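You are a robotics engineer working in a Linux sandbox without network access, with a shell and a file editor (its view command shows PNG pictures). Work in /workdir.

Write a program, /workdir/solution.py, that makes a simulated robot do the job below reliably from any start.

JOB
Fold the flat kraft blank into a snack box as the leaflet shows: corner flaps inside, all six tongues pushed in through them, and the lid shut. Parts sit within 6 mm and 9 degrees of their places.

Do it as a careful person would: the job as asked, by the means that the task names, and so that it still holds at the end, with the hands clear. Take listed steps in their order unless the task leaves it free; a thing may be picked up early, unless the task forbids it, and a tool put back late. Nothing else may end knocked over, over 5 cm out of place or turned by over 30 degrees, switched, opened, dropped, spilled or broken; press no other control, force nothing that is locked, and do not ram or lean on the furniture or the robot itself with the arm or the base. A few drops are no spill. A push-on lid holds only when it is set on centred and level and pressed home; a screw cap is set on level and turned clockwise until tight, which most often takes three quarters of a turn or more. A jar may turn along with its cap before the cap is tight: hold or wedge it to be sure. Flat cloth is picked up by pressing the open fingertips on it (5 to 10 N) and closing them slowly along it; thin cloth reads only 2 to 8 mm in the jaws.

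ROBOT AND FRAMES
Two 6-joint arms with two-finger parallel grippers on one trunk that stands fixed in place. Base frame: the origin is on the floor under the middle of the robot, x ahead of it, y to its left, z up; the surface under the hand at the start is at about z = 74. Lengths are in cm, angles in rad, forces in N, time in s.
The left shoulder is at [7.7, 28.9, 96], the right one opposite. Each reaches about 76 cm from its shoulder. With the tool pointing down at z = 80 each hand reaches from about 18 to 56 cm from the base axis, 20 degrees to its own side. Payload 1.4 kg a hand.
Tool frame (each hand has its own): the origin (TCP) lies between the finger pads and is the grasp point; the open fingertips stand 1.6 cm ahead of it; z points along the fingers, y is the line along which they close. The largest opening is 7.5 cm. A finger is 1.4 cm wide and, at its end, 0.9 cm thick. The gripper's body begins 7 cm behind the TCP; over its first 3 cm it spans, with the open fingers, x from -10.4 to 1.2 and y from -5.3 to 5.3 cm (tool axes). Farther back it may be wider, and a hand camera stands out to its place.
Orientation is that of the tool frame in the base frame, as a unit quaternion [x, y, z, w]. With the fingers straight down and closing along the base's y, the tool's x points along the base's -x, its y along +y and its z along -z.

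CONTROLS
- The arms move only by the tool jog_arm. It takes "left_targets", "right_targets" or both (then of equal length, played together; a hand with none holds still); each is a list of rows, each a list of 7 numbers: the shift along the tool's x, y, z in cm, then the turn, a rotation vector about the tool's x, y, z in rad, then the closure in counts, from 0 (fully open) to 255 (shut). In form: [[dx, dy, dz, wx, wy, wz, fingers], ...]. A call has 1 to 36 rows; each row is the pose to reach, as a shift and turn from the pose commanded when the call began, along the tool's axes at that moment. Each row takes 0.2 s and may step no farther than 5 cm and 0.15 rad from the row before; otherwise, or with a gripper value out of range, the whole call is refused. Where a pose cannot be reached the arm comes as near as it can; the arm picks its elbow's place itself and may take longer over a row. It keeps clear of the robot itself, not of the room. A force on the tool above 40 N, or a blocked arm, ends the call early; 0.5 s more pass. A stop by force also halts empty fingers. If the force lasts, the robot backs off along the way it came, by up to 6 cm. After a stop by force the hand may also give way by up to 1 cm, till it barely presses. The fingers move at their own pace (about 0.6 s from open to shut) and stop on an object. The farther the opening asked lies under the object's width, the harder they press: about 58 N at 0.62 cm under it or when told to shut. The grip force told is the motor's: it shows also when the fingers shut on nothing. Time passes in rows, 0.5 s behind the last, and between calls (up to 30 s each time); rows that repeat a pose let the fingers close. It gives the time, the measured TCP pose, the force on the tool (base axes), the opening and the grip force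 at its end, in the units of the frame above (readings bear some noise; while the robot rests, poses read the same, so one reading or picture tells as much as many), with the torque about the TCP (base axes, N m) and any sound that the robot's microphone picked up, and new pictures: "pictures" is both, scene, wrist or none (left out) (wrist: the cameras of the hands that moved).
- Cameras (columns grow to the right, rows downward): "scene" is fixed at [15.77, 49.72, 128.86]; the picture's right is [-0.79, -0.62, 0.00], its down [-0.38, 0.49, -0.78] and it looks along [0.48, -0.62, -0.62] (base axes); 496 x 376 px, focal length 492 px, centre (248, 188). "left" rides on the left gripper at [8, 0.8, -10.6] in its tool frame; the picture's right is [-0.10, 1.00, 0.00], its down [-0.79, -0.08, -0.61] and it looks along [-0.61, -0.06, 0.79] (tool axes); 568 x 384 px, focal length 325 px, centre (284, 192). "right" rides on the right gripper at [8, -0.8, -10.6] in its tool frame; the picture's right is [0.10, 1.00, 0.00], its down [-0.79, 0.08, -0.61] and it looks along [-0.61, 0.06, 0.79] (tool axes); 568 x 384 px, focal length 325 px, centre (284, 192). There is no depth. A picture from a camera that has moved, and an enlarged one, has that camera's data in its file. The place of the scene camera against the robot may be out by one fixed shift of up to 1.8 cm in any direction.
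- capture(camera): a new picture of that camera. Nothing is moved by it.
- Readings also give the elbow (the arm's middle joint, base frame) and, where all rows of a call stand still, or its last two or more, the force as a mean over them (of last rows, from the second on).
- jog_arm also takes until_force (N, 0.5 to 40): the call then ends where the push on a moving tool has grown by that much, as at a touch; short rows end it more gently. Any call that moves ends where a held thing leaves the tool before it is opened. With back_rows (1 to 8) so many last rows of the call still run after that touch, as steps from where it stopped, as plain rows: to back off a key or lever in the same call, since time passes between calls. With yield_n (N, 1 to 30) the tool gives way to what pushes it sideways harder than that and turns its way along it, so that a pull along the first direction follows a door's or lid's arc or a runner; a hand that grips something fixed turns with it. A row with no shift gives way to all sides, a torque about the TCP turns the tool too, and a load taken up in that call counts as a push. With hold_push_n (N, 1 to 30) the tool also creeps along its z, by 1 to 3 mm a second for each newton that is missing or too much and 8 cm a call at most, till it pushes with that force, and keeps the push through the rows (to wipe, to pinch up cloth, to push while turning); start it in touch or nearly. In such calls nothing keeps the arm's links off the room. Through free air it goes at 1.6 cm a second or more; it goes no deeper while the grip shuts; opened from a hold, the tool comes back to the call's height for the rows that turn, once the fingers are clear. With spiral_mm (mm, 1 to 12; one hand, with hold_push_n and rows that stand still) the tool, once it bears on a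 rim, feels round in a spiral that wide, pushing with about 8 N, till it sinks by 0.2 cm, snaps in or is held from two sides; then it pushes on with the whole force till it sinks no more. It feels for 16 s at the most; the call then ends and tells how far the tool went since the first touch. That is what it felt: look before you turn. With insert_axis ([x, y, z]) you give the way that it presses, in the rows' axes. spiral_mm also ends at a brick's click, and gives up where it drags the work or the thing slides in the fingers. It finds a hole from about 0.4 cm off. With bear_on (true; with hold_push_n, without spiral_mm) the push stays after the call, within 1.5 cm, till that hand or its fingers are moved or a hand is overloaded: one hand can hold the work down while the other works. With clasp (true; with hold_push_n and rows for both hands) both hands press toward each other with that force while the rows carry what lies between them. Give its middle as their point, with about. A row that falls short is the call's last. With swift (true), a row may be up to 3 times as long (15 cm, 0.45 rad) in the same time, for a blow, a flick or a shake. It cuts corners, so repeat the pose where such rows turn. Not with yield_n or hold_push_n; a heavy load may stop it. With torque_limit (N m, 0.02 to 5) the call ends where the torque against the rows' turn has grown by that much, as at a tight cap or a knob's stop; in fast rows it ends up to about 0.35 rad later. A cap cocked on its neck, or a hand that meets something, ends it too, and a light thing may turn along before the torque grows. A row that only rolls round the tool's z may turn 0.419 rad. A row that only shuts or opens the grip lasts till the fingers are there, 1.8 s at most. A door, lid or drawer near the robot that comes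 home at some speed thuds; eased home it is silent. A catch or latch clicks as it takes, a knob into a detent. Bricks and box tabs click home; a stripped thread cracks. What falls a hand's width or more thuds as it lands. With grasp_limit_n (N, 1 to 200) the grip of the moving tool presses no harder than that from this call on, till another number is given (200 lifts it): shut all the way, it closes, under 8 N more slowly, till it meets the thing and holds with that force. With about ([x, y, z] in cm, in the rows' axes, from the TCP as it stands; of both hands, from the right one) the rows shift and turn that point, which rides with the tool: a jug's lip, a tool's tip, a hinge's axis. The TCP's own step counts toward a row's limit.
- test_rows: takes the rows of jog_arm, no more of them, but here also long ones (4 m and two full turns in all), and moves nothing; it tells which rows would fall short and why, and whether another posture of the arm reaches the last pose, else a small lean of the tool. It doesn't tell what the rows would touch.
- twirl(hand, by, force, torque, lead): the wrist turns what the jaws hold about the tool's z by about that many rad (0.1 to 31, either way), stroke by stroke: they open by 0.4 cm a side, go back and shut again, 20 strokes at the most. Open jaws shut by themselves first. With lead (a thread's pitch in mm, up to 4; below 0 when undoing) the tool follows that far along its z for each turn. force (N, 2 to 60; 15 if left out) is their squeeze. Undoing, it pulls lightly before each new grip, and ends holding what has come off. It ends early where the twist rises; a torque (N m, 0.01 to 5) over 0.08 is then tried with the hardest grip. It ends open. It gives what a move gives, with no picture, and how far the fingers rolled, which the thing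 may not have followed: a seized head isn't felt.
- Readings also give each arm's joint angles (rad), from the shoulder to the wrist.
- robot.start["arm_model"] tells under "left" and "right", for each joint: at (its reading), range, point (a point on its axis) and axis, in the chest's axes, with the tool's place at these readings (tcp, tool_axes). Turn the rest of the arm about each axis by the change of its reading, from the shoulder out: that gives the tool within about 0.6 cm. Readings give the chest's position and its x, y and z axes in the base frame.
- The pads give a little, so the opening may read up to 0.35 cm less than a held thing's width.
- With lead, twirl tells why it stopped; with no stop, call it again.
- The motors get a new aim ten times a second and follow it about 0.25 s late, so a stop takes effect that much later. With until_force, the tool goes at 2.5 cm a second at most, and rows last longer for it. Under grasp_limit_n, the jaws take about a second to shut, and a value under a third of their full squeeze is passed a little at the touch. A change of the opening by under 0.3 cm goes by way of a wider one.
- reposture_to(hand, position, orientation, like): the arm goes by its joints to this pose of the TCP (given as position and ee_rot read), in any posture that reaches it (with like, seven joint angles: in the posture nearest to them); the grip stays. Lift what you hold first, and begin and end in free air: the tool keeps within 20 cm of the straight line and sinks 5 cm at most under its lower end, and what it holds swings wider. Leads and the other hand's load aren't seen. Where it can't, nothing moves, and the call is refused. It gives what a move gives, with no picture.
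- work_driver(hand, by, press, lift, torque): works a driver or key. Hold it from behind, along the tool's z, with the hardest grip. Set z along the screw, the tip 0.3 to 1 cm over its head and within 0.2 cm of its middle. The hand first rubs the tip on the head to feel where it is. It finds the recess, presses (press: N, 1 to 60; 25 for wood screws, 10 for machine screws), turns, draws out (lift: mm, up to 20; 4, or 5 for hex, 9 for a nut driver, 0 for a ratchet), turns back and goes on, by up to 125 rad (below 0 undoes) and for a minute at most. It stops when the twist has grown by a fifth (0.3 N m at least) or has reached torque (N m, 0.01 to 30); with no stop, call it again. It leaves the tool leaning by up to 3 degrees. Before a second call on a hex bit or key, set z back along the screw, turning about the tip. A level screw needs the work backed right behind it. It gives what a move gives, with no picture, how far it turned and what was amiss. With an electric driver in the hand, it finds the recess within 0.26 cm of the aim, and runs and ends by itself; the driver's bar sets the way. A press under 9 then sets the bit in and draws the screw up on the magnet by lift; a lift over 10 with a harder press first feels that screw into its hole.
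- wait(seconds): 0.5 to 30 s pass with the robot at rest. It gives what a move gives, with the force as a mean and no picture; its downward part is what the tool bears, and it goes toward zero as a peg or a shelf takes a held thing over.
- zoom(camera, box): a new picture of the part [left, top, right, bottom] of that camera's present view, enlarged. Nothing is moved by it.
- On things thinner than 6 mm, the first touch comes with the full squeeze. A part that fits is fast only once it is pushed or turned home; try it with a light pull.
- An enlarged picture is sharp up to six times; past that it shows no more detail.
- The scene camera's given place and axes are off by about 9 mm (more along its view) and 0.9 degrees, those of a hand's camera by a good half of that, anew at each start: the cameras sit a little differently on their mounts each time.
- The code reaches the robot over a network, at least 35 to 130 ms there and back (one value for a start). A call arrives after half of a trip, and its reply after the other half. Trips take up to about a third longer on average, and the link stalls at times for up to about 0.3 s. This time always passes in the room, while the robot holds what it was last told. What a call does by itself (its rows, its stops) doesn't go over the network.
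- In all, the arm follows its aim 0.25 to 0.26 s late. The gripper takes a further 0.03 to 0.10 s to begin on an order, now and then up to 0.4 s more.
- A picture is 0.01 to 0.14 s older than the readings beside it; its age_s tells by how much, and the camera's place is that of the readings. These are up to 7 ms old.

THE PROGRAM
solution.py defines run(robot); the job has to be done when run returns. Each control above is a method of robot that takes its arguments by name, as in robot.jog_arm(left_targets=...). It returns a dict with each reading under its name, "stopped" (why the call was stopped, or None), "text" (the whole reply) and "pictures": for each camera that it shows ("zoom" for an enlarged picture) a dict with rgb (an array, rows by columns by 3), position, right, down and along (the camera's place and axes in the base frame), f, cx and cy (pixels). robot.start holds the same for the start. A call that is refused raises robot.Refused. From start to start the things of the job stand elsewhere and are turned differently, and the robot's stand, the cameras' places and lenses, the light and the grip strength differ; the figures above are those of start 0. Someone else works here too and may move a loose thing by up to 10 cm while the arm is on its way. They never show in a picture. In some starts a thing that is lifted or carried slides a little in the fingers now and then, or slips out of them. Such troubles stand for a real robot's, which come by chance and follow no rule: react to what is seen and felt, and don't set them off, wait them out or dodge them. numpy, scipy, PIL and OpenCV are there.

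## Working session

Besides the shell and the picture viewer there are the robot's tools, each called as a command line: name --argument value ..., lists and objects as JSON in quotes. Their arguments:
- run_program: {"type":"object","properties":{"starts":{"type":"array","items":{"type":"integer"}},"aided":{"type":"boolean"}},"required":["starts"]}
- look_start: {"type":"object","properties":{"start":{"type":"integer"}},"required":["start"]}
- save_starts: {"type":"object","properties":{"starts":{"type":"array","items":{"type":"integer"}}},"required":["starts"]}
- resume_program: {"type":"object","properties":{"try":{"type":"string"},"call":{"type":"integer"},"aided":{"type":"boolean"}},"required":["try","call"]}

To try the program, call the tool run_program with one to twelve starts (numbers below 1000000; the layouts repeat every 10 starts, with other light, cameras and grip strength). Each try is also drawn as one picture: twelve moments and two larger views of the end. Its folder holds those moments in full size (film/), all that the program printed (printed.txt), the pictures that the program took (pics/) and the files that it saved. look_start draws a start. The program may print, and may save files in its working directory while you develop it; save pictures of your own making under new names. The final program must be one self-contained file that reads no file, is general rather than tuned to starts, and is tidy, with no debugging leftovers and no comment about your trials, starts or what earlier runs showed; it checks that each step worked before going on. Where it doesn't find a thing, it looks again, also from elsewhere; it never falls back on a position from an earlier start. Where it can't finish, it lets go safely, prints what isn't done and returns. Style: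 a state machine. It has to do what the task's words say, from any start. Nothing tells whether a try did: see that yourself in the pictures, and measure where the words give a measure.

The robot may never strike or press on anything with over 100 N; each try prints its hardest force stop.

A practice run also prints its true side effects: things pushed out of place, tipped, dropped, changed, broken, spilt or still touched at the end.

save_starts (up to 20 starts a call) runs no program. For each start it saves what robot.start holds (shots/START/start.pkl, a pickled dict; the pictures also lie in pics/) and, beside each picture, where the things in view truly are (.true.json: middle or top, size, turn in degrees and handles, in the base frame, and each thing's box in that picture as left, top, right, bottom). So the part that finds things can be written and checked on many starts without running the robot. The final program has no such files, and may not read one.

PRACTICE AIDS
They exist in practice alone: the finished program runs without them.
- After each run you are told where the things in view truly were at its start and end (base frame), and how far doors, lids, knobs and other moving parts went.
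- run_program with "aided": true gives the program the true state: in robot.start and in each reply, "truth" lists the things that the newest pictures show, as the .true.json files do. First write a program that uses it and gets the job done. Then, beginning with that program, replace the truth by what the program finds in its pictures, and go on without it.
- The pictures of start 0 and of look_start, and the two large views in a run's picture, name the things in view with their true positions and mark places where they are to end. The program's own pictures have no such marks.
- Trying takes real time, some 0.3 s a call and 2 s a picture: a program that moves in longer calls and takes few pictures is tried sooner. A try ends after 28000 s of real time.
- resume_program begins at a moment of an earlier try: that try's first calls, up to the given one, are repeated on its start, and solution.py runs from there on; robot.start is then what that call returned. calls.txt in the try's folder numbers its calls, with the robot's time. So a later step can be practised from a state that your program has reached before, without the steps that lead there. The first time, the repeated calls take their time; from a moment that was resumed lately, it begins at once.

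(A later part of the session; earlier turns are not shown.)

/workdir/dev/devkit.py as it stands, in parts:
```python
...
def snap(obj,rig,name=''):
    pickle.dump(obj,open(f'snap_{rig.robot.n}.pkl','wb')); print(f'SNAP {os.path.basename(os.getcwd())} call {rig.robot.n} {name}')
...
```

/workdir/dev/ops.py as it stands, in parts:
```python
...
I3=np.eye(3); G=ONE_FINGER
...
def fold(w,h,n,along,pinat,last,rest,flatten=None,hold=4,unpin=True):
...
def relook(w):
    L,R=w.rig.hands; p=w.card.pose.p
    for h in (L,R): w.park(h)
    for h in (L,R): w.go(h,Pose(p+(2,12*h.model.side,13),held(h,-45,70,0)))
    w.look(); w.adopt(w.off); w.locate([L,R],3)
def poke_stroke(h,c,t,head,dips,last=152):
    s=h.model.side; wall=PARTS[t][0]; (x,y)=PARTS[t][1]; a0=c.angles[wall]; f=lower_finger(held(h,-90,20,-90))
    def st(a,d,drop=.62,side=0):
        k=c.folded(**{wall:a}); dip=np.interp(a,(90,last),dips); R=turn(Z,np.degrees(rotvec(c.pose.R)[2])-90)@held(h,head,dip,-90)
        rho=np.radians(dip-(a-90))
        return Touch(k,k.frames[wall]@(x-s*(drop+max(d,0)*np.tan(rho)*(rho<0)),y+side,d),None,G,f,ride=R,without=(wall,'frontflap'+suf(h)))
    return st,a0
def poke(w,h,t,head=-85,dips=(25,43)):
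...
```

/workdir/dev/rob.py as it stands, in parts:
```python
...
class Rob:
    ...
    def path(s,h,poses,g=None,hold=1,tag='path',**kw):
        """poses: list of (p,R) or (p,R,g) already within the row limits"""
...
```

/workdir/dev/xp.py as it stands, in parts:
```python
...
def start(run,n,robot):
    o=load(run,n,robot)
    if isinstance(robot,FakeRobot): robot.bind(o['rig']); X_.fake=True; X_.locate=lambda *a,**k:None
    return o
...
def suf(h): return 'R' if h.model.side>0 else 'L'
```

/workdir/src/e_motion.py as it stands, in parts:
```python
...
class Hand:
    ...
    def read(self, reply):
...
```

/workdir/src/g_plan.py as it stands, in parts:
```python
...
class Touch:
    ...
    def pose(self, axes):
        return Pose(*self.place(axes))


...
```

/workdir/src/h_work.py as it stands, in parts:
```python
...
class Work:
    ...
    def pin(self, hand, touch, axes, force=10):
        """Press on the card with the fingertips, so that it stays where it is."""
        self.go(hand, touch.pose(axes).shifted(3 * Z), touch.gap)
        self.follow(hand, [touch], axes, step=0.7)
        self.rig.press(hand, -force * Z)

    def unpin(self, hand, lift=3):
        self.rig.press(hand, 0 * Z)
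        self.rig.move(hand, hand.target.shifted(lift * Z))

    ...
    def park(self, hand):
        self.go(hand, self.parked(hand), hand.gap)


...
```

```bash
cd /workdir; for f in dev/ops.py dev/xp.py dev/devkit.py dev/dry.py dev/des.py dev/viz.py dev/exp_place.py dev/exp_hook.py; do echo "#### $f"; cat $f; done
```

```text
#### dev/ops.py
from xp import *
from h_work import carry,glide,on_panel,pinch_axes,slip_under,flap_stroke,leaning,sweep
I3=np.eye(3); G=ONE_FINGER
PINS=lambda o:grid(o,range(-90,1,15),(45,55,65,75),range(-120,121,30))
def sight(w,h,free={}):
    """the card as this hand sees it"""
    if X_.fake: return w.card
    v=w.rig.view(h); p0=v.pose; v.align(w.card,40); v.prior=v.pose
    f=Fit(w.card,[v],(0,)*6,free,(.5,.5,.5,2,2,2),(10,7,5,3,3,2)); E=v.pose@p0.inv()
    print('  sight',f.support(),E@h.pose.p-h.pose.p,np.degrees(rotvec(E.R)),{n:round(f.card.angles[n],1) for n in free}); save(f'err_{w.rig.robot.n}.png',draw(v,f.card,1.5))
    return f.card.moved(E.inv()@f.card.pose)
def fold(w,h,n,along,pinat,last,rest,flatten=None,hold=4,unpin=True):
    rig=w.rig; o=rig.other(h); s=h.model.side; c=w.card; flat=c.folded(**{flatten:0}) if flatten else c
    best=None; room=w.room(h,(w.parked(o),0))
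    for dip in (50,60,70,80):
        for lean in (30,45):
            st=flap_stroke(h,flat,n,along,dip,lean,last); cost,worst=stroke_cost(room,st[0]+st[2][::2],I3[None],lambda R:0); cost=cost[0]-.01*lean-.005*dip
            if best is None or cost<best[0]: best=cost,worst,dip,lean,st
    print('fold',n,best[:4]); beside,lift,over=best[4]
    pin=Touch(flat,c.pose@(*pinat,0.03),Z)
    B=w.choose(o,[pin,Touch(over[-1].card,pin.point,Z)],PINS(o),beside=(over[-1].pose(I3),0))
    w.park(h); w.pin(o,pin,B); w.go(h,beside[0].pose(I3)); w.follow(h,beside[1:2],I3,rest=1)
    if flatten: rig.press(h,-1*Z)
    w.follow(h,beside[2:],I3,.5,1); h.push=0*Z
    w.follow(h,lift,I3,.4); w.follow(h,over[:4],I3,.7)
    w.follow(h,over[4:],I3,1,1); rig.settle(h); print('over',w.look(n,update=False),h.felt()); shot(w); rig.call('wait',seconds=hold)
    w.follow(h,[t for t in over[::-1] if t.card.angles[n]>rest-20],I3); w.card=c.folded(**{n:rest}); rig.move(h,h.target.backed(3))
    if unpin: w.unpin(o)
    print('rest',w.look(n,cams=('scene',h.name)))
def relook(w):
    L,R=w.rig.hands; p=w.card.pose.p
    for h in (L,R): w.park(h)
    for h in (L,R): w.go(h,Pose(p+(2,12*h.model.side,13),held(h,-45,70,0)))
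    w.look(); w.adopt(w.off); w.locate([L,R],3)
def poke_stroke(h,c,t,head,dips,last=152):
    s=h.model.side; wall=PARTS[t][0]; (x,y)=PARTS[t][1]; a0=c.angles[wall]; f=lower_finger(held(h,-90,20,-90))
    def st(a,d,drop=.62,side=0):
        k=c.folded(**{wall:a}); dip=np.interp(a,(90,last),dips); R=turn(Z,np.degrees(rotvec(c.pose.R)[2])-90)@held(h,head,dip,-90)
        rho=np.radians(dip-(a-90))
        return Touch(k,k.frames[wall]@(x-s*(drop+max(d,0)*np.tan(rho)*(rho<0)),y+side,d),None,G,f,ride=R,without=(wall,'frontflap'+suf(h)))
    return st,a0
def poke(w,h,t,head=-85,dips=(25,43)):
    rig=w.rig; wall=PARTS[t][0]; N=(wall,t,'frontflap'+suf(h)); keep=w.card
    st,a0=poke_stroke(h,w.card,t,head,dips)
    print('poke',t,stroke_cost(w.room(h),[st(a0,-1.5),st(120,.6),st(152,1.2)],I3[None],lambda R:0))
    w.go(h,st(a0,-1.8).pose(I3),G); rig.settle(h); c=sight(w,h,{wall:4}); st,a0=poke_stroke(h,c,t,head,dips)
    def rep(tag,k):
        print('  ',tag,w.look(*N,cams=(h.name,),update=False),k.card.frames[wall].inv()@(h.pose@(0,k.finger*(G+.9)/2,0)))
    w.follow(h,[st(a0,-.5)],I3,.4,1); rig.settle(h)
    for a,d in ((100,.3),(120,.7),(140,1.0),(152,1.3),(152,2.5)):
        b=w.card.angles[wall]; k=st(a,d)
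        if d>2: rig.move(h,h.target.backed(-1.2),step=.3,rest=2)
        else: w.follow(h,[st(m,d) for m in np.linspace(b,a,4)[1:]],I3,.4,1)
        rep(a,k)
    shot(w)
    w.follow(h,[st(a,1) for a in (150,135,120,105,90)],I3,.7,1); rep('back',st(90,1))
    w.follow(h,[st(a,0) for a in (85,70,55)]+[st(55,-1.5)],I3,.5,1); rep('out',st(55,-1.5)); w.card=keep; w.look(cams=(h.name,))
#### dev/xp.py
"""Experiment helpers."""
from viz import *
NONE=np.zeros((0,3))
def collar(x,y):
    a=np.linspace(0,6.28,60); return np.array([(x+7.7*np.cos(t),y+7.7*np.sin(t),z) for t in a for z in (75.5,77.4)])
class X_:
    def __init__(s,rig,card,things=NONE): s.rig,s.card,s.things=rig,card,things; s.L,s.R=rig.hands
    def room(s,h,q=None,gap=None):
        o=s.rig.other(h); return Room(h,s.things,o,o.goal if q is None else q,o.gap if gap is None else gap)
    def plan(s,h,touches,room=None,**kw):
        r=best_axes(room or s.room(h),touches,**kw); print('  plan',h.name,descr(touches[0].ride@r[0],s.card.pose),'cost %.2f lack %.2f'%r[1:]); return r[0]
    def go(s,h,pose,gap=SHUT):
        w=find_way(s.room(h),h.goal,h.joints_for(pose),max(gap,h.gap),s.card)
        if w is None: raise Trouble('no way')
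        s.rig.play({h:h.swing(w,gap)})
    def run(s,h,touches,A,step=1.,rest=0):
        tr=[]; g=h.goal
        for t in touches:
            tr+=h.line([t.pose(A)],step,t.gap); h.goal=tr[-1][0]
        h.goal=g
        return s.rig.play({h:tr},rest)
    def look(s,*names,cams=('scene',),update=True):
        n=s.rig.robot.n+1
        for c in cams: s.rig.picture(c)
        t=s.rig.robot.fresh(n); b=s.rig.robot.box
        if update: s.card=s.card.folded(**t)
        return ' '.join(f'{k}={t.get(k,"?")}' for k in names)+(f" box={b[0]['centre']} {b[0]['yaw']} t{b[0]['tilt']}" if b and b[1]>=n else '')
    def locate(s,cams,spread=5):
        vs=[s.rig.view(h) for h in cams]
        f=Fit(s.card,vs,(.5,.5,.02,.05,.05,3),{n:spread for n in PANELS},(.03,.03,.03,.1,.1,.1)); s.card=f.card
        print('  locate',f.card.pose.p,np.degrees(rotvec(f.card.pose.R)),f.support(),{n:round(float(a),1) for n,a in f.card.angles.items() if abs(a)>15})
        for k,v in enumerate(vs): save(f'loc_{s.rig.robot.n}_{k}.png',draw(v,f.card,1.5))
    def adopt(s,off):
        b=s.rig.robot.box
        if b: s.card=s.card.moved(Pose(vec(*b[0]['centre'][:2],74.03)+vec(*off,0),turn(Z,b[0]['yaw'])))
    def where(s,h): return s.card.pose.inv()@h.pose.p
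    def show(s,name,eyes=((-45,-10,30),)):
        sheet([render(s.card,[(h.pose,h.gap) for h in s.rig.hands],e) for e in eyes],len(eyes),name)
def sweep(card,name,angles,point,side=-1,**kw):
    out=[]
    for a in angles:
        c=card.folded(**{name:a}); F=c.frames[name]; out.append(Touch(c,F@(*point,.05*side),side*F.R[:,2],**kw))
    return out
def carry(card,name,angles,point,**kw):
    out=[]
    for a in angles:
        c=card.folded(**{name:a}); F=c.frames[name]; out.append(Touch(c,F@(*point,0),ride=F.R,without=(name,),**kw))
    return out
class FakeRobot:
    """Follows commands exactly; for dry runs."""
    Refused=RuntimeError
    def __init__(s): s.start={}; s.hands=None; s.fake=True
    def bind(s,rig):
        s.rig=rig; s.P={h.name:h.sent for h in rig.hands}; s.g={h.name:h.gap for h in rig.hands}; s.frames=[]
    def reply(s):
        r=dict(stopped=None,text='',pictures={})
        for h in s.rig.hands:
            n=h.name; P=s.P[n]; T=P.backed(-TIP); q=h.model.inverse(T.p,T.R)
            r.update({n+'_position':P.p,n+'_ee_rot':Rotation.from_matrix(P.R).as_quat(),n+'_joint angles':np.insert(q,2,0),n+'_opening':s.g[n],n+'_force':np.zeros(3)})
        return r
    def jog_arm(s,**k):
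        for n in ('left','right'):
            rows=k.get(n+'_targets')
            if rows: r=rows[-1]; s.P[n]=s.P[n]@Pose(r[:3],rot(np.array(r[3:6]))); s.g[n]=7.5*(1-r[6]/255)
        return s.reply()
    def wait(s,**k): return s.reply()
    def capture(s,camera,**k): return dict(stopped=None,text='',pictures={camera:None,'zoom':None})
    zoom=capture
def start(run,n,robot):
    o=load(run,n,robot)
    if isinstance(robot,FakeRobot): robot.bind(o['rig']); X_.fake=True; X_.locate=lambda *a,**k:None
    return o
X_.fake=False; SHOTS=[]
def shot(x,eye=(-45,-10,30)):
    if X_.fake: SHOTS.append(render(x.card,[(h.pose,h.gap) for h in x.rig.hands],eye))
import h_work
from h_work import Work,held,grid,lower_finger,ONE_FINGER,MIRROR
def aer(s,R):
    h=type('H',(),dict(model=type('M',(),dict(side=1))))
    R=R if s>0 else MIRROR@R@MIRROR; z=R[:,2]; az=np.degrees(np.arctan2(z[1],z[0])); el=np.degrees(np.arcsin(-z[2])); r=held(h,az,el,0).T@R
    return tuple(int(round(v)) for v in (az,el,np.degrees(np.arctan2(r[1,0],r[0,0]))))
h_work.aer=aer
class W_(Work):
    look=X_.look; adopt=X_.adopt; where=X_.where; show=X_.show
    def locate(s,*a,**k): return X_.locate(s,*a,**k)
def suf(h): return 'R' if h.model.side>0 else 'L'
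#### dev/devkit.py
"""Development helpers: logging proxy, snapshots for resume_program, overlays."""
import sys,os,pickle,glob,time
sys.path.insert(0,'/workdir/src')
import numpy as np, cv2
np.set_printoptions(precision=2,suppress=True,linewidth=220)
TN={'kraft snack box front wall':'front','kraft snack box back wall':'back','kraft snack box lid':'lid','kraft snack box lid lip':'lip'}
for s,n in (('left','L'),('right','R')):
    for a,b in (('wall','wall'),('front corner flap','frontflap'),('back corner flap','backflap'),('lid skirt','skirt'),('lid corner flap','lidflap'),('front tongue','fronttongue'),('back tongue','backtongue'),('lid tongue','lidtongue')):
        TN[f'kraft snack box {s} {a}']=b+n
class Proxy:
    def __init__(s,robot,n=0):
        s.r=robot; s.start=robot.start; s.Refused=robot.Refused; s.n=n; s.truth={}; s.box=None; s.note(robot.start)
    def note(s,r):
        for t in r.get('truth',[]) or []:
            if t['name'] in TN: s.truth[TN[t['name']]]=(t['now'],s.n)
            elif t['name']=='kraft snack box': s.box=(t,s.n)
    def __getattr__(s,k):
        def f(**kw):
            r=getattr(s.r,k)(**kw); s.n+=1; s.note(r)
            if k not in('capture','zoom','test_rows'):
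                ex=[l for l in r['text'].split('\n') if l and not l.startswith(('left_','right_','time_s','chest','left joints','right joints'))]
                if r['stopped'] or ex: print('  NOTE',s.n,r['stopped'],ex)
            return r
        return f
    def __getstate__(s): return {'n':s.n}
    def __setstate__(s,d): s.__dict__.update(d)
    def fresh(s,since):
        return {k:v for k,(v,n) in s.truth.items() if n>=since}
def snap(obj,rig,name=''):
    pickle.dump(obj,open(f'snap_{rig.robot.n}.pkl','wb')); print(f'SNAP {os.path.basename(os.getcwd())} call {rig.robot.n} {name}')
def load(run,n,robot):
    obj=pickle.load(open(f'/workdir/runs/{run}/snap_{n}.pkl','rb'))
    rig=obj['rig'] if isinstance(obj,dict) else obj.rig
    for h in rig.hands:
        if not hasattr(h,'push'): h.push=h.pushing=np.zeros(3)
    rig.robot=Proxy(robot,n); return obj
def draw(view,card,scale=1.0):
    from c_card import EDGE_KIND
    im=cv2.resize(view.rgb,None,fx=scale,fy=scale,interpolation=cv2.INTER_CUBIC)
    idx,_,px,_,seen=view.lines(card)
    for i,u,ok in zip(idx,px,view.inside(px,seen,0)):
        u=(u+.5)*scale-.5
        if ok: cv2.circle(im,(int(u[0]*16),int(u[1]*16)),12,[(255,0,0),(0,0,255),(0,160,0)][EDGE_KIND[i]],-1,cv2.LINE_AA,4)
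    return im
def save(name,im): cv2.imwrite(name,im[...,::-1])
def tr(rig,*names,cams=('scene',)):
    n=rig.robot.n+1
    for c in cams: rig.picture(c)
    t=rig.robot.fresh(n)
    b=rig.robot.box
    return ' '.join(f'{k}={t.get(k,"?")}' for k in names)+(f" box={b[0]['centre']} {b[0]['yaw']} t{b[0]['tilt']}" if b and b[1]>=n else '')
#### dev/dry.py
import sys,os,runpy,traceback
sys.path.insert(0,'/workdir/dev'); os.makedirs('/tmp/dry',exist_ok=True); os.chdir('/tmp/dry')
import xp
try: runpy.run_path('/workdir/solution.py')['run'](xp.FakeRobot())
except Exception: traceback.print_exc(limit=-3)
if xp.SHOTS: xp.sheet(xp.SHOTS,3)
#### dev/des.py
import sys; sys.path.insert(0,'/workdir/dev')
from xp import *
M=np.diag([1.,-1,1])
def held(s,az,el,roll):
    R=turn(Z,az)@turn(Y,el-90)@DOWN@turn(Z,roll)
    return R if s>0 else M@R@M
def aer(s,R):
    R=R if s>0 else M@R@M; z=R[:,2]; az=np.degrees(np.arctan2(z[1],z[0])); el=np.degrees(np.arcsin(-z[2])); r=held(1,az,el,0).T@R
    return tuple(int(round(v)) for v in (az,el,np.degrees(np.arctan2(r[1,0],r[0,0]))))
def grid(s,azs,els,rolls): return np.array([held(s,a,e,r) for a in azs for e in els for r in rolls])
H={1:FakeHand('left'),-1:FakeHand('right')}; SUF={1:'R',-1:'L'}
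def setup(x,y,**a): return Card(Pose((x,y,74.03),turn(Z,90)),AS_CUT|a)
def room(s,things,other=None,gap=0):
    if other is None: return Room(H[s],things)
    return Room(H[s],things,H[-s],H[-s].model.joints_for(other),gap)
def top(s,rm,st,ch,n=5,liking=lambda R:0):
    c,w=stroke_cost(rm,st,ch,liking); o=np.argsort(c)[:n]
    return ' '.join(f'{aer(s,ch[i])}:{c[i]:.1f}/{w[i]:.1f}' for i in o if np.isfinite(c[i]))
#### dev/viz.py
"""Tiny painter's-algorithm renderer of the planned scene."""
from devkit import *
from g_plan import *
def boxfaces(low,high,P):
    c=np.array([[(low,high)[i][0],(low,high)[j][1],(low,high)[k][2]] for i in (0,1) for j in (0,1) for k in (0,1)],float); c=P@c
    return [c[list(f)] for f in ((0,1,3,2),(4,5,7,6),(0,1,5,4),(2,3,7,6),(0,2,6,4),(1,3,7,5))]
def handfaces(P,gap):
    out=[]
    for s in (-1,1):
        for x0,x1,t,z0,z1 in FINGER_STEPS+((-.7,.7,.9,-1.3,0),): out+=boxfaces((x0,s*gap/2,z0),(x1,s*(gap/2+t),z1),P)
    for x0,x1,h,z0,z1 in BODY_BLOCKS: out+=boxfaces((x0,-h,z0),(x1,h,z1),P)
    return out
def render(card,hands,eye,at=None,size=(420,340),f=620,extra=()):
    at=card.pose.p+[0,0,5] if at is None else at; eye=at+np.array(eye,float)
    R=aim(at-eye,y=-Z+1e-3*X); W,H=size
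    im=np.full((H,W,3),255,np.uint8); zb=np.full((H,W),1e9); ids=np.zeros((H,W),int)
    faces=[(card.corners(n),(225,200,160)) for n in PANELS]+[(card.frames[n]@np.c_[o,np.full(len(o),s)],(250,120,60)) for n,o in TONGUES.items() for s in (-.03,.03)]+[(card.frames[n]@np.c_[o,np.full(len(o),s)],(90,60,30)) for n,o in HOLES.items() for s in (-.03,.03)]
    for k,(P,g) in enumerate(hands): faces+=[(fc,[(110,140,230),(120,200,120),(200,120,200)][k%3]) for fc in handfaces(P,g)]
    faces+=list(extra)
    v,u=np.mgrid[:H,:W]; rays=np.stack([(u-W/2)/f,(v-H/2)/f,np.ones((H,W))],-1)
    for i,(c,col) in enumerate(faces):
        c=(c-eye)@R
        if c[:,2].min()<1: continue
        n=np.cross(c[1]-c[0],c[2]-c[1]); 
        if np.linalg.norm(n)<1e-9: continue
        n=unit(n); m=np.zeros((H,W),np.uint8); cv2.fillPoly(m,[np.round((c[:,:2]/c[:,2:]*f+[W/2,H/2])*16).astype(np.int32)],1,shift=4); m=m>0
        d=(c[0]@n)/(rays[m]@n+1e-12); ok=(d<zb[m])&(d>0); idx=tuple(a[ok] for a in np.nonzero(m))
        zb[idx]=d[ok]; ids[idx]=i+1; im[idx]=np.array(col)*(.55+.45*abs(n@unit([.3,-.5,.8])))
    e=(ids!=np.roll(ids,1,0))|(ids!=np.roll(ids,1,1)); im[e]=im[e]//2
    return im
def sheet(ims,cols,name='/tmp/v.png'):
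    ims=list(ims)+[np.full_like(ims[0],255)]*(-len(ims)%cols)
    save(name,np.vstack([np.hstack(ims[i:i+cols]) for i in range(0,len(ims),cols)]))
def descr(R,C=None):
    R=R if C is None else C.R.T@R
    z=R[:,2]; return 'az%.0f el%.0f x%s'%(np.degrees(np.arctan2(z[1],z[0])),np.degrees(np.arcsin(-z[2])),R[:,0].round(1))
class FakeHand:
    def __init__(s,name): s.name=name; s.model=ArmModel(1 if name=='left' else -1)
#### dev/exp_place.py
import sys
sys.path.insert(0,'/workdir/dev')
from xp import *
from h_work import carry,glide,on_panel,pinch_axes,slip_under
def place(w,goal):
    c=w.card; rig=w.rig; L,R=rig.hands; path=glide(c.pose,goal,19); best=None
    for h,name,along in ((R,'wallL',0),(L,'wallR',0),(R,'front',-4),(R,'front',0),(R,'front',4)):
        room=w.room(h,(w.parked(rig.other(h)),0)); up=c.folded(**{name:50}); pt=on_panel(name,along,1.0)
        ch=pinch_axes(name,(-30,-15,0,15,30)); st=[carry(up.moved(P),name,pt,gap=ONE_FINGER) for P in path]
        cost=np.maximum.accumulate([stroke_cost(room,[t],ch,lambda R:0)[0] for t in st[::2]])
        for k,A in enumerate(ch):
            n=np.sum(cost[:,k]<1)
            if n<2: continue
            Rw=st[0].ride@A; un=slip_under(c,name,along,lower_finger(Rw))
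            cu=stroke_cost(room,un,Rw[None],lambda R:0)[0][0]
            score=cu+cost[n-1,k]-n+.02*abs((k//2-2)*15)
            if best is None or score<best[0]: best=score,h,name,pt,A,Rw,un,st[:2*n-1]
    score,h,name,pt,A,Rw,un,st=best; o=rig.other(h); print('take',h.name,name,pt,aer(h.model.side,Rw),len(st),score)
    G=ONE_FINGER; arc=sweep(c,name,(22,30,38),pt,gap=G,finger=lower_finger(Rw))
    pin=Touch(c,c.pose@(-.2*pt[0],3,.03),Z)
    B=w.choose(o,[pin],grid(o,range(-90,1,15),(45,55,65),range(-120,121,30)),beside=(st[0].pose(A),G))
    w.pin(o,pin,B,8)
    w.go(h,un[0].pose(Rw),G); w.follow(h,un[1:2],Rw,rest=1); rig.settle(h); w.follow(h,un[2:]+arc,Rw,.6); w.follow(h,st[:1],A,.6,1)
    rig.grip(h,SHUT,grasp_limit_n=25); shot(w); print('held',w.look(name,update=False),h.opening)
    w.unpin(o); w.park(o); w.follow(h,st[1:],A,1.5,1); shot(w); print('carried',w.look(name,update=False))
    rig.grip(h,G); rig.move(h,h.target.backed(3).shifted(-0*Z)); w.card=c.moved(w.card.pose); print('let go',w.look(name))
def flap(w,h,name,wall,L,yy,py):
    o=w.rig.other(h); s=h.model.side; n=name+suf(h); c=w.card; C=c.pose; flat=c.folded(**{wall:0}); G=ONE_FINGER
    pin=Touch(flat,C@(-s*1,py,0.03),Z)
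    f=lower_finger(held(h,-90,45,-90))
    under=[Touch(c,C@(s*(L+1.2),yy,2.5),Z,G,f),Touch(c,C@(s*(L+1.2),yy,0.05),Z,G,f),Touch(c,C@(s*(L-.6),yy,0.05),Z,G,f,without=(n,))]
    arc=sweep(flat,n,range(15,151,15),(s*(L-.8),yy),gap=G,finger=f)
    A=w.choose(h,under+arc[::2],grid(h,(-80,-70,-60),(45,),(-90,)),beside=(w.parked(o),0))
    B=w.choose(o,[pin],grid(o,range(-90,1,15),(45,55,65),range(-120,121,30)),beside=(arc[-1].pose(A),G))
    w.go(h,under[0].pose(A),G); w.follow(h,under[1:2],A,rest=1); w.rig.settle(h); w.follow(h,under[2:],A,.5)
    w.pin(o,pin,B); print('pinned',w.look(wall,n,'wall'+suf(h),update=False),w.where(h)); shot(w)
    w.follow(h,arc,A,rest=1); w.rig.settle(h); print('over',w.look(wall,n,'wall'+suf(h),cams=('scene',h.name),update=False),h.felt()); shot(w); w.rig.call('wait',seconds=4)
    w.follow(h,arc[-2:3:-1],A); w.card=c.folded(**{n:87}); w.rig.move(h,h.target.backed(3)); w.unpin(o); print('rest',w.look(wall,n,'wall'+suf(h),cams=('scene',h.name)))
def run(robot):
    o=start('008_start7',70,robot); rig=o['rig']; L,R=rig.hands
    w=W_(rig,o['cal'].card,collar(43.5,-30)); print(w.look(),w.card.pose.p); off=w.card.pose.p[:2]-(44.6,-4.2)
    w.park(R); goal=Pose((43,0,74.03),turn(Z,90))
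    for _ in range(3):
        if w.card.pose.gap(goal)[1]<.1: break
        place(w,goal); w.park(R); w.look(); w.adopt(off)
    w.go(L,Pose((44,12,88),held(L,-45,70,0))); w.go(R,Pose((44,-12,88),held(R,-45,70,0))); w.locate([L,R],2); w.off=off
    snap(dict(rig=rig,w=w),rig)
    for h in (L,R): flap(w,h,'frontflap','front',12.27,-10.3,-8.5); w.locate([L,R])
    snap(dict(rig=rig,w=w),rig)
#### dev/exp_hook.py
import sys
sys.path.insert(0,'/workdir/dev')
from xp import *
from h_work import carry,glide,on_panel,pinch_axes,slip_under,flap_stroke,leaning
I3=np.eye(3); G=ONE_FINGER
PINS=lambda o:grid(o,range(-90,1,15),(45,55,65,75),range(-120,121,30))
def fold(w,h,n,along,pinat,last,rest,flatten=None,hold=4):
    rig=w.rig; o=rig.other(h); s=h.model.side; c=w.card; flat=c.folded(**{flatten:0}) if flatten else c
    best=None; room=w.room(h,(w.parked(o),0))
    for dip in (50,60,70,80):
        for lean in (30,45):
            st=flap_stroke(h,flat,n,along,dip,lean,last); cost,worst=stroke_cost(room,st[0]+st[2][::2],I3[None],lambda R:0); cost=cost[0]-.01*lean-.005*dip
            if best is None or cost<best[0]: best=cost,worst,dip,lean,st
    print('fold',n,best[:4]); beside,lift,over=best[4]
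    pin=Touch(flat,c.pose@(*pinat,0.03),Z)
    B=w.choose(o,[pin,Touch(over[-1].card,pin.point,Z)],PINS(o),beside=(over[-1].pose(I3),0))
    w.park(h); w.pin(o,pin,B); w.go(h,beside[0].pose(I3)); w.follow(h,beside[1:2],I3,rest=1)
    if flatten: rig.press(h,-1*Z)
    w.follow(h,beside[2:],I3,.5,1); h.push=0*Z
    w.follow(h,lift,I3,.4); w.follow(h,over[:4],I3,.7)
    w.follow(h,over[4:],I3,1,1); rig.settle(h); print('over',w.look(n,'frontflap'+suf(h),update=False),h.felt()); shot(w); rig.call('wait',seconds=hold)
    w.follow(h,[t for t in over[::-1] if t.card.angles[n]>rest-20],I3); w.card=c.folded(**{n:rest}); rig.move(h,h.target.backed(3)); w.unpin(o); print('rest',w.look(n,'frontflap'+suf(h),cams=('scene',h.name)))
def relook(w):
    L,R=w.rig.hands; p=w.card.pose.p
    for h in (L,R): w.go(h,Pose(p+(2,12*h.model.side,13),held(h,-45,70,0)))
    w.look(); w.adopt(w.off); w.locate([L,R],3)
def hook(w,h):
    rig=w.rig; o=rig.other(h); s=h.model.side; c=w.card; n='frontflap'+suf(h); a0=c.angles['front']
    def st(a,off=0,out=0):
        k=c.folded(front=a); F=k.frames[n]; nrm=-k.frames['front'].R[:,1]
        return Touch(k,F@(s*(6.77+4.0),-11.9,0)+nrm*off+c.pose.R[:,0]*s*out,nrm,back=-1.2,without=(n,))
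    arc=[st(a0,1.2,3),st(a0,1.2)]+[st(a) for a in np.linspace(a0,95,10)]
    A=w.choose(h,arc[:2]+arc[2::3],grid(h,(-90,-80,-70),(15,20,25),(-90,)),lambda R:-R[:,2,2]+abs(R[:,0,2]),beside=(w.parked(o),0))
    pin=Touch(c,c.pose@(-s*0,1.5,.03),Z); B=w.choose(o,[Touch(t.card,pin.point,Z) for t in arc[2::3]],PINS(o),beside=(arc[-1].pose(A),0))
    w.park(h); w.pin(o,pin,B,12); w.go(h,arc[0].pose(A)); w.follow(h,arc[1:3],A); shot(w)
    for k in (3,6,9): w.follow(h,arc[k:k+3],A,.8,1); print('  ',w.card.angles['front'],w.look('front','frontflapL','frontflapR','wallR','wallL',update=False),h.felt())
    shot(w); rig.call('wait',seconds=3); w.follow(h,arc[-2:4:-1],A); rig.move(h,h.target.backed(3)); w.card=c.folded(front=45); w.unpin(o)
def run(robot):
    o=start('033_start7',227,robot); rig=o['rig']; w=o['w']; L,R=rig.hands
    fold(w,L,'wallR',0,(-3,0),120,65); relook(w)
    hook(w,R); relook(w); snap(o,rig)
    c=w.card; up=c.folded(front=90); edge=c.frames['front']@(-2,-12,0); X_c=-c.pose.R[:,1]
    pinch=carry(up,'front',(-2,-10.9)); ch=pinch_axes('front',(-45,-35,-25,25,35,45))
    ch=ch[[ (up.frames['front'].R@a)[1,2]>0 for a in ch]]
    A=w.choose(R,[pinch],ch,beside=(w.parked(L),0)); Rw=pinch.ride@A; f=np.sign(Rw[:,1]@X_c)
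    far=lambda k,off,dz: Touch(k,k.frames['front']@(-2,-12,0)+X_c*(.45+off)+Z*dz,None,OPEN,f,without=('front',))
    w.park(L); w.go(R,far(c,.8,2.5).pose(Rw),OPEN); w.follow(R,[far(c,.8,-1.0)],Rw); shot(w)
    P=pinch.pose(A); rig.play({R:R.line([R.target.shifted(-X_c*.6)],.5)}); 
    tr=R.line([P],.4); rig.play({R:[(q,g) for (q,_),g in zip(tr,np.linspace(7.5,.6,len(tr)))]}); rig.grip(R,SHUT,grasp_limit_n=40); w.card=up
    print('pinched',w.look('front','frontflapL','frontflapR','wallR',update=False),R.felt()); rig.press(R,-8*Z); print('pressed',w.look('front','frontflapL','frontflapR','wallR'),R.felt()); shot(w)
    w.adopt(w.off); w.locate([L,R],3); snap(o,rig)
```

View /workdir/start0/pics/000_scene.png

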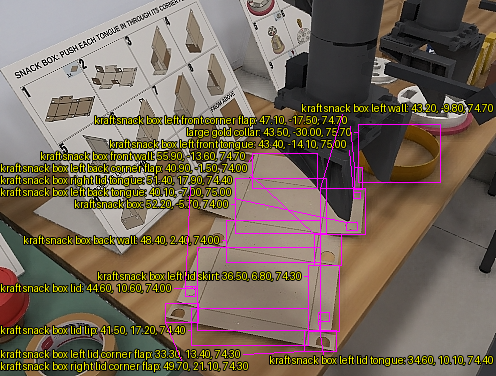

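```bash
cd /workdir; ls runs/041_start7 runs/041_start7/pics | head -50; cat shots/0/*/*scene*.true.json 2>/dev/null | head -c 5000; ls shots/0 shots/0/pics; ls pics
```

```text
runs/041_start7:
calls.txt
film
film.png
pics
printed.txt
solution.py

runs/041_start7/pics:
376_left.json
376_left.png
377_right.json
377_right.png
378_zoom.json
378_zoom.png
382_right.json
382_right.png
385_right.json
385_right.png
393_scene.json
393_scene.png
395_scene.json
395_scene.png
397_scene.json
397_scene.png
399_scene.json
399_scene.png
401_scene.json
401_scene.png
403_scene.json
403_scene.png
405_scene.json
405_scene.png
407_scene.json
407_scene.png
409_scene.json
409_scene.png
411_scene.json
411_scene.png
{"time_s": 0.0, "things": [{"name": "kraft snack box", "centre": [52.2, -5.7, 74.0], "size": [13.8, 11.4, 0.1], "yaw": 25.0, "tilt": 0, "foot_top_z": [74.0, 74.1], "box": [235, 178, 326, 233]}, {"name": "kraft snack box left front tongue", "centre": [43.4, -14.1, 75.0], "moves": "turns", "axis": [0.42, -0.91, 0.0], "pivot": [42.7, -14.4, 75.2], "now": -0.0, "shut_open": [65.0, 0.0], "box": [353, 192, 360, 198]}, {"name": "large gold collar", "centre": [43.5, -30.0, 75.7], "size": [15.3, 15.3, 3.4], "yaw": -90.0, "tilt": 0, "foot_top_z": [74.0, 77.4], "box": [358, 124, 440, 182]}, {"name": "kraft snack box left lid tongue", "centre": [34.6, 10.1, 74.4], "moves": "turns", "axis": [0.42, -0.91, 0.0], "pivot": [34.1, 9.9, 74.5], "now": -0.0, "shut_open": [36.0, 0.0], "box": [318, 312, 329, 321]}, {"name": "kraft snack box left lid corner flap", "centre": [33.3, 13.4, 74.3], "handles": [[32.4, 12.6, 74.3]], "moves": "turns", "axis": [-0.41, 0.89, 0.21], "pivot": [34.7, 14.2, 74.4], "now": -0.0, "shut_open": [90.0, 0.0], "box": [304, 330, 336, 351]}, {"name": "kraft snack box left front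 corner flap", "centre": [47.1, -17.5, 74.7], "handles": [[45.9, -19.4, 74.9]], "moves": "turns", "axis": [-0.41, 0.89, -0.21], "pivot": [49.8, -16.5, 74.7], "now": -0.0, "shut_open": [90.0, 0.0], "box": [354, 167, 362, 189]}, {"name": "kraft snack box left back tongue", "centre": [40.1, -7.0, 75.0], "moves": "turns", "axis": [0.42, -0.91, 0.0], "pivot": [39.4, -7.3, 75.2], "now": -0.0, "shut_open": [65.0, 0.0], "box": [346, 222, 357, 230]}, {"name": "kraft snack box left wall", "centre": [43.2, -9.8, 74.7], "moves": "turns", "axis": [-0.42, 0.91, 0.0], "pivot": [45.9, -8.6, 74.0], "now": 12.0, "shut_open": [90.0, 0.0], "box": [320, 188, 365, 234]}, {"name": "kraft snack box left lid skirt", "centre": [36.5, 6.8, 74.3], "moves": "turns", "axis": [-0.42, 0.91, 0.0], "pivot": [37.7, 7.6, 74.0], "now": 12.0, "shut_open": [90.0, 0.0], "box": [308, 265, 339, 331]}, {"name": "kraft snack box lid lip", "centre": [41.5, 17.2, 74.4], "moves": "turns", "axis": [0.91, 0.42, 0.0], "pivot": [42.1, 16.0, 74.0], "now": 12.0, "shut_open": [90.0, 0.0], "box": [191, 308, 308, 345]}, {"name": "kraft snack box lid", "centre": [44.6, 10.6, 74.0], "moves": "turns", "axis": [0.91, 0.42, 0.0], "pivot": [47.1, 5.3, 74.0], "now": -0.0, "shut_open": [90.0, 0.0], "box": [197, 247, 320, 330]}, {"name": "kraft snack box left back corner flap", "centre": [40.9, -1.5, 74.0], "handles": [[40.4, -2.5, 74.0]], "moves": "turns", "axis": [-0.42, 0.91, 0.0], "pivot": [42.3, -0.5, 74.0], "now": 0.0, "shut_open": [90.0, 0.0], "box": [314, 234, 341, 265]}, {"name": "kraft snack box front wall", "centre": [55.9, -13.6, 74.7], "moves": "turns", "axis": [-0.91, -0.42, 0.0], "pivot": [54.6, -10.8, 74.0], "now": 12.0, "shut_open": [90.0, 0.0], "box": [252, 153, 317, 188]}, {"name": "kraft snack box back wall", "centre":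 [48.4, 2.4, 74.0], "moves": "turns", "axis": [0.91, 0.42, 0.0], "pivot": [49.8, -0.5, 74.0], "now": -0.0, "shut_open": [90.0, 0.0], "box": [226, 220, 320, 262]}, {"name": "kraft snack box right lid corner flap", "centre": [49.7, 21.1, 74.3], "handles": [[50.7, 21.6, 74.4]], "moves": "turns", "axis": [0.41, -0.89, -0.21], "pivot": [48.2, 20.4, 74.4], "now": -0.0, "shut_open": [90.0, 0.0], "box": [165, 303, 198, 322]}, {"name": "kraft snack box right lid tongue", "centre": [51.4, 17.9, 74.4], "moves": "turns", "axis": [-0.42, 0.91, 0.0], "pivot": [51.9, 18.1, 74.5], "now": -0.0, "shut_open": [36.0, 0.0], "box": [185, 286, 195, 296]}]}shots/0:
pics
start.pkl

shots/0/pics:
000_left.json
000_left.png
000_left.true.json
000_right.json
000_right.png
000_right.true.json
000_scene.json
000_scene.png
000_scene.true.json
```

```bash
cd /workdir; python3 - <<'E'
import re
s=open('dev/ops.py').read()
s=s.replace("def fold(w,h,n,along,pinat,last,rest,flatten=None,hold=4,unpin=True):","def fold(w,h,n,along,pinat,last,rest,flatten=None,hold=4,unpin=True,beside_=None):")
s=s.replace("beside=(over[-1].pose(I3),0))\n    w.park(h); w.pin(o,pin,B)","beside=beside_ or (over[-1].pose(I3),0))\n    w.park(h); w.pin(o,pin,B)")
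open('dev/ops.py','w').write(s)
E
cat > solution.py <<'E'
import sys
sys.path.insert(0,'/workdir/dev')
from ops import *
def run(robot):
    o=start('033_start7',227,robot); rig=o['rig']; w=o['w']; L,R=rig.hands
    relook(w)
    for h in (L,R): fold(w,h,'backflap'+suf(h),0,(-h.model.side*1,7.8),150,88,'back')
    relook(w); snap(o,rig)
    st,a0=poke_stroke(L,w.card,'fronttongueR',-85,(25,43))
    fold(w,L,'wallR',0,(-4.5,0),150,88,unpin=False,beside_=(st(152,1.3).pose(I3),G)); snap(o,rig)
    poke(w,L,'fronttongueR'); poke(w,L,'backtongueR'); w.unpin(R); relook(w); snap(o,rig)
E
time python3 dev/dry.py 2>&1 | tail -40
```

```text
fold backflapR (np.float64(-0.9865000039339066), array([-0.46]), 80, 45)
   choose right (-45, 75, -30) -0.3 -0.9
over backflapR=? [-0.09  0.17  0.21]
rest backflapR=?
fold backflapL (np.float64(-0.9395515766714992), array([-0.63]), 60, 45)
   choose left (-15, 75, 0) -0.3 -0.9
over backflapL=? [-0.1  -0.17  0.21]
rest backflapL=?
SNAP dry call 277 
fold wallR (np.float64(-1.1), array([-1.18]), 70, 45)
   choose right (-75, 75, 60) -0.3 -0.9
over wallR=? [-0.13  0.15  0.17]
rest wallR=?
SNAP dry call 294 
poke fronttongueR (array([-0.27]), array([-0.91]))
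   100 wallR=? fronttongueR=? frontflapR=? [11.99 -4.01  0.35]
   120 wallR=? fronttongueR=? frontflapR=? [11.71 -3.88  0.78]
   140 wallR=? fronttongueR=? frontflapR=? [11.82 -3.82  1.18]
   152 wallR=? fronttongueR=? frontflapR=? [12.12 -3.81  1.49]
   152 wallR=? fronttongueR=? frontflapR=? [12.59 -4.04  2.62]
   back wallR=? fronttongueR=? frontflapR=? [11.59 -3.8   0.92]
   out wallR=? fronttongueR=? frontflapR=? [11.7  -3.88 -1.61]
poke backtongueR (array([6.27]), array([1.9]))
   100 wallR=? backtongueR=? frontflapR=? [11.95  3.77  0.36]
   120 wallR=? backtongueR=? frontflapR=? [11.92  3.81  0.71]
   140 wallR=? backtongueR=? frontflapR=? [11.83  3.96  1.15]
   152 wallR=? backtongueR=? frontflapR=? [12.12  3.97  1.47]
   152 wallR=? backtongueR=? frontflapR=? [12.61  3.74  2.59]
   back wallR=? backtongueR=? frontflapR=? [11.57  4.03  0.91]
   out wallR=? backtongueR=? frontflapR=? [11.71  3.91 -1.59]
SNAP dry call 339 
real	0m20.862s
user	0m20.483s
sys	0m0.308s
```

```bash
cd /workdir; sed -i "s/poke_stroke(L,w.card,'fronttongueR',-85/poke_stroke(L,w.card,'backtongueR',-85/; s/(-4.5,0)/(-5,0)/" solution.py; time python3 dev/dry.py 2>&1 | grep -E "choose|poke|Error|Trouble"
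```

```text
   choose right (-45, 75, -30) -0.3 -0.9
   choose left (-15, 75, 0) -0.3 -0.9
   choose right (-30, 65, -30) -0.2 -0.8
poke fronttongueR (array([-0.3]), array([-1.28]))
poke backtongueR (array([0.11]), array([0.03]))
real	0m18.796s
user	0m18.681s
sys	0m0.208s
```

resume_program --try "033_start7" --call 227 --aided true

```text
start 7: the program crashed; ended at 366 s after 13 calls; force stops 0; side effects: kraft back is still touched; picture: runs/042_start7/film.png
truly, at the start (base frame, cm): kraft snack box middle [44.6, -4.2, 74.0], turned -1.0 degrees; kraft snack box left back tongue middle [33.1, 0.0, 75.0], turned to -0.0 degrees (shut 65.0, open 0.0); kraft snack box left lid skirt middle [36.1, 13.9, 74.3], turned to 12.0 degrees (shut 90.0, open 0.0); kraft snack box left back corner flap middle [36.3, 4.5, 74.0], turned to 0.0 degrees (shut 90.0, open 0.0); kraft snack box left lid tongue middle [35.9, 17.7, 74.4], turned to -0.0 degrees (shut 36.0, open 0.0); kraft snack box left front corner flap middle [34.7, -12.6, 74.7], turned to -0.0 degrees (shut 90.0, open 0.0); kraft snack box left front tongue middle [32.9, -7.8, 75.0], turned to -0.0 degrees (shut 65.0, open 0.0); kraft snack box left lid corner flap middle [36.1, 21.2, 74.3], turned to -0.0 degrees (shut 90.0, open 0.0); kraft snack box left wall middle [34.7, -4.0, 74.7], turned to 11.9 degrees (shut 90.0, open 0.0); kraft snack box front wall middle [44.3, -13.0, 74.7], turned to 11.8 degrees (shut 90.0, open 0.0); kraft snack box lid middle [45.0, 13.7, 74.0], turned to -0.0 degrees (shut 90.0, open 0.0); kraft snack box back wall middle [44.8, 4.7, 74.0], turned to -0.0 degrees (shut 90.0, open 0.0); large gold collar middle [43.5, -30.0, 75.7], turned -90.0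 degrees; kraft snack box lid lip middle [45.2, 21.0, 74.4], turned to 12.0 degrees (shut 90.0, open 0.0); kraft snack box right front corner flap middle [54.0, -13.1, 74.7], turned to -0.0 degrees (shut 90.0, open 0.0); kraft snack box right back corner flap middle [53.2, 4.0, 74.0], turned to 0.0 degrees (shut 90.0, open 0.0)
truly, at the end (base frame, cm): kraft snack box middle [42.2, 1.2, 74.0], turned 94.0 degrees; kraft snack box back wall middle [33.3, 0.5, 74.0], turned to 0.0 degrees (shut 90.0, open 0.0); kraft snack box right back corner flap middle [33.1, 9.0, 74.1], turned to 0.3 degrees (shut 90.0, open 0.0); kraft snack box right back tongue middle [37.5, 12.4, 75.0], turned to -0.0 degrees (shut 65.0, open 0.0); kraft snack box left back corner flap middle [34.3, -7.9, 74.1], turned to 1.1 degrees (shut 90.0, open 0.0); kraft snack box lid middle [24.4, -0.1, 73.0], turned to -10.1 degrees (shut 90.0, open 0.0); kraft snack box right wall middle [41.5, 11.0, 74.7], turned to 11.7 degrees (shut 90.0, open 0.0); kraft snack box right lid skirt middle [23.7, 8.8, 73.3], turned to 12.0 degrees (shut 90.0, open 0.0); kraft snack box left back tongue middle [39.1, -10.3, 76.0], turned to -0.0 degrees (shut 65.0, open 0.0); kraft snack box left wall middle [42.9, -8.5, 75.3], turned to 24.5 degrees (shut 90.0, open 0.0); kraft snack box left lid skirt middle [25.0, -9.0, 73.3], turned to 12.0 degrees (shut 90.0, open 0.0); kraft snack box right front tongue middle [45.3, 13.0, 75.0], turned to -0.0 degrees (shut 65.0, open 0.0); kraft snack box left front tongue middle [46.9, -9.8, 76.0], turned to -0.0 degrees (shut 65.0, open 0.0); kraft snack box front wall middle [51.0, 1.8, 74.5], turned to 7.7 degrees (shut 90.0, open 0.0); kraft snack box right lid corner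 flap middle [16.5, 8.4, 72.0], turned to -0.0 degrees (shut 90.0, open 0.0); kraft snack box lid lip middle [17.2, -0.6, 72.0], turned to 12.0 degrees (shut 90.0, open 0.0)
truly, parts that move: kraft snack box left back tongue turns from 65 (shut) to 0 (open) degrees: -0 at the start, -0 to -0 on the way, -0 at the end; kraft snack box left lid skirt turns from 90 (shut) to 0 (open) degrees: 12 at the start, 12 to 12 on the way, 12 at the end; kraft snack box left back corner flap turns from 90 (shut) to 0 (open) degrees: 0 at the start, 0 to 1.1 on the way, 1.1 at the end; kraft snack box left lid tongue turns from 36 (shut) to 0 (open) degrees: -0 at the start, -0 to -0 on the way, -0 at the end; kraft snack box left front corner flap turns from 90 (shut) to 0 (open) degrees: -0 at the start, -0 to 86.5 on the way, 86.5 at the end; kraft snack box left front tongue turns from 65 (shut) to 0 (open) degrees: -0 at the start, -0 to -0 on the way, -0 at the end; kraft snack box left lid corner flap turns from 90 (shut) to 0 (open) degrees: -0 at the start, -0 to 0.1 on the way, 0.1 at the end; kraft snack box left wall turns from 90 (shut) to 0 (open) degrees: 11.9 at the start, 11.9 to 24.5 on the way, 24.5 at the end
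3) {'wallL': 24.8, 'frontflapL': 86.6, 'frontflapR': 90.0}
fold backflapR (np.float64(-0.9865000039339066), array([-0.46]), 80, 45)
   choose right (-45, 75, -30) -0.3 -0.9
  NOTE 240 None ['left hand out of reach, approached as far as the arm can: row 1 (row 1: the arm would meet the other arm; short by 0.8 cm and 0.0 rad)']
Traceback (most recent call last):
  File "solution.py", line 7, in run
    for h in (L,R): fold(w,h,'backflap'+suf(h),0,(-h.model.side*1,7.8),150,88,'back')
                    ~~~~^^^^^^^^^^^^^^^^^^^^^^^^^^^^^^^^^^^^^^^^^^^^^^^^^^^^^^^^^^^^^
  File "/workdir/dev/ops.py", line 22, in fold
    w.park(h); w.pin(o,pin,B); w.go(h,beside[0].pose(I3)); w.follow(h,beside[1:2],I3,rest=1)
                                                           ~~~~~~~~^^^^^^^^^^^^^^^^^^^^^^^^^
  File "/workdir/src/h_work.py", line 58, in follow
    self.rig.move(hand, *[touch.pose(axes) for touch in touches], step=step, rest=rest)
    ~~~~~~~~~~~~~^^^^^^^^^^^^^^^^^^^^^^^^^^^^^^^^^^^^^^^^^^^^^^^^^^^^^^^^^^^^^^^^^^^^^^
  File "/workdir/src/e_motion.py", line 135, in move
    return self.play({hand: hand.line(poses, step, gap)}, rest)
           ~~~~~~~~~^^^^^^^^^^^^^^^^^^^^^^^^^^^^^^^^^^^^^^^^^^^
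  File "/workdir/src/e_motion.py", line 131, in play
    raise Trouble(f"a move ended early: {reply['stopped'] or reply['text']}")
e_motion.Trouble: a move ended early: time_s: 365.8
left_position: [31.86, 11.58, 78.74]
left_ee_rot: [-0.058, 0.992, -0.007, 0.108]
left_force: [-0.6, 1.4, 0.6]
left_moment: [-0.01, 0.04, -0.03]
left_opening: 0.0
left_gripper_force: 38.9
left_joint angles: [0.593, 0.396, 0.0, 2.161, 0.405, 1.691, 0.7]
left_elbow: [15.83, 23.0, 120.39]
left hand out of reach, approached as far as the arm can: row 1 (row 1: the arm would meet the other arm; short by 0.8 cm and 0.0 rad)
right_position: [34.04, -0.31, 75.84]
right_ee_rot: [-0.144, 0.981, 0.076, 0.105]
right_force: [0.6, 0.6, 10.4]
right_moment: [-0.14, 0.08, 0.03]
right_opening: 0.0
right_gripper_force: 29.0
right_joint angles: [0.764, 0.698, 0.0, 1.806, 0.375, 1.569, 0.473]
right_elbow: [19.69, -16.97, 116.05]
left joints allow a turn about the tool's z of: [0.0, -1.222]
chest position: [-0.02, 0.0, 96.01]
chest axes: [[1.0, 0.0, 0.0001], [0.0, 1.0, 0.0], [-0.0001, 0.0, 1.0]]
```

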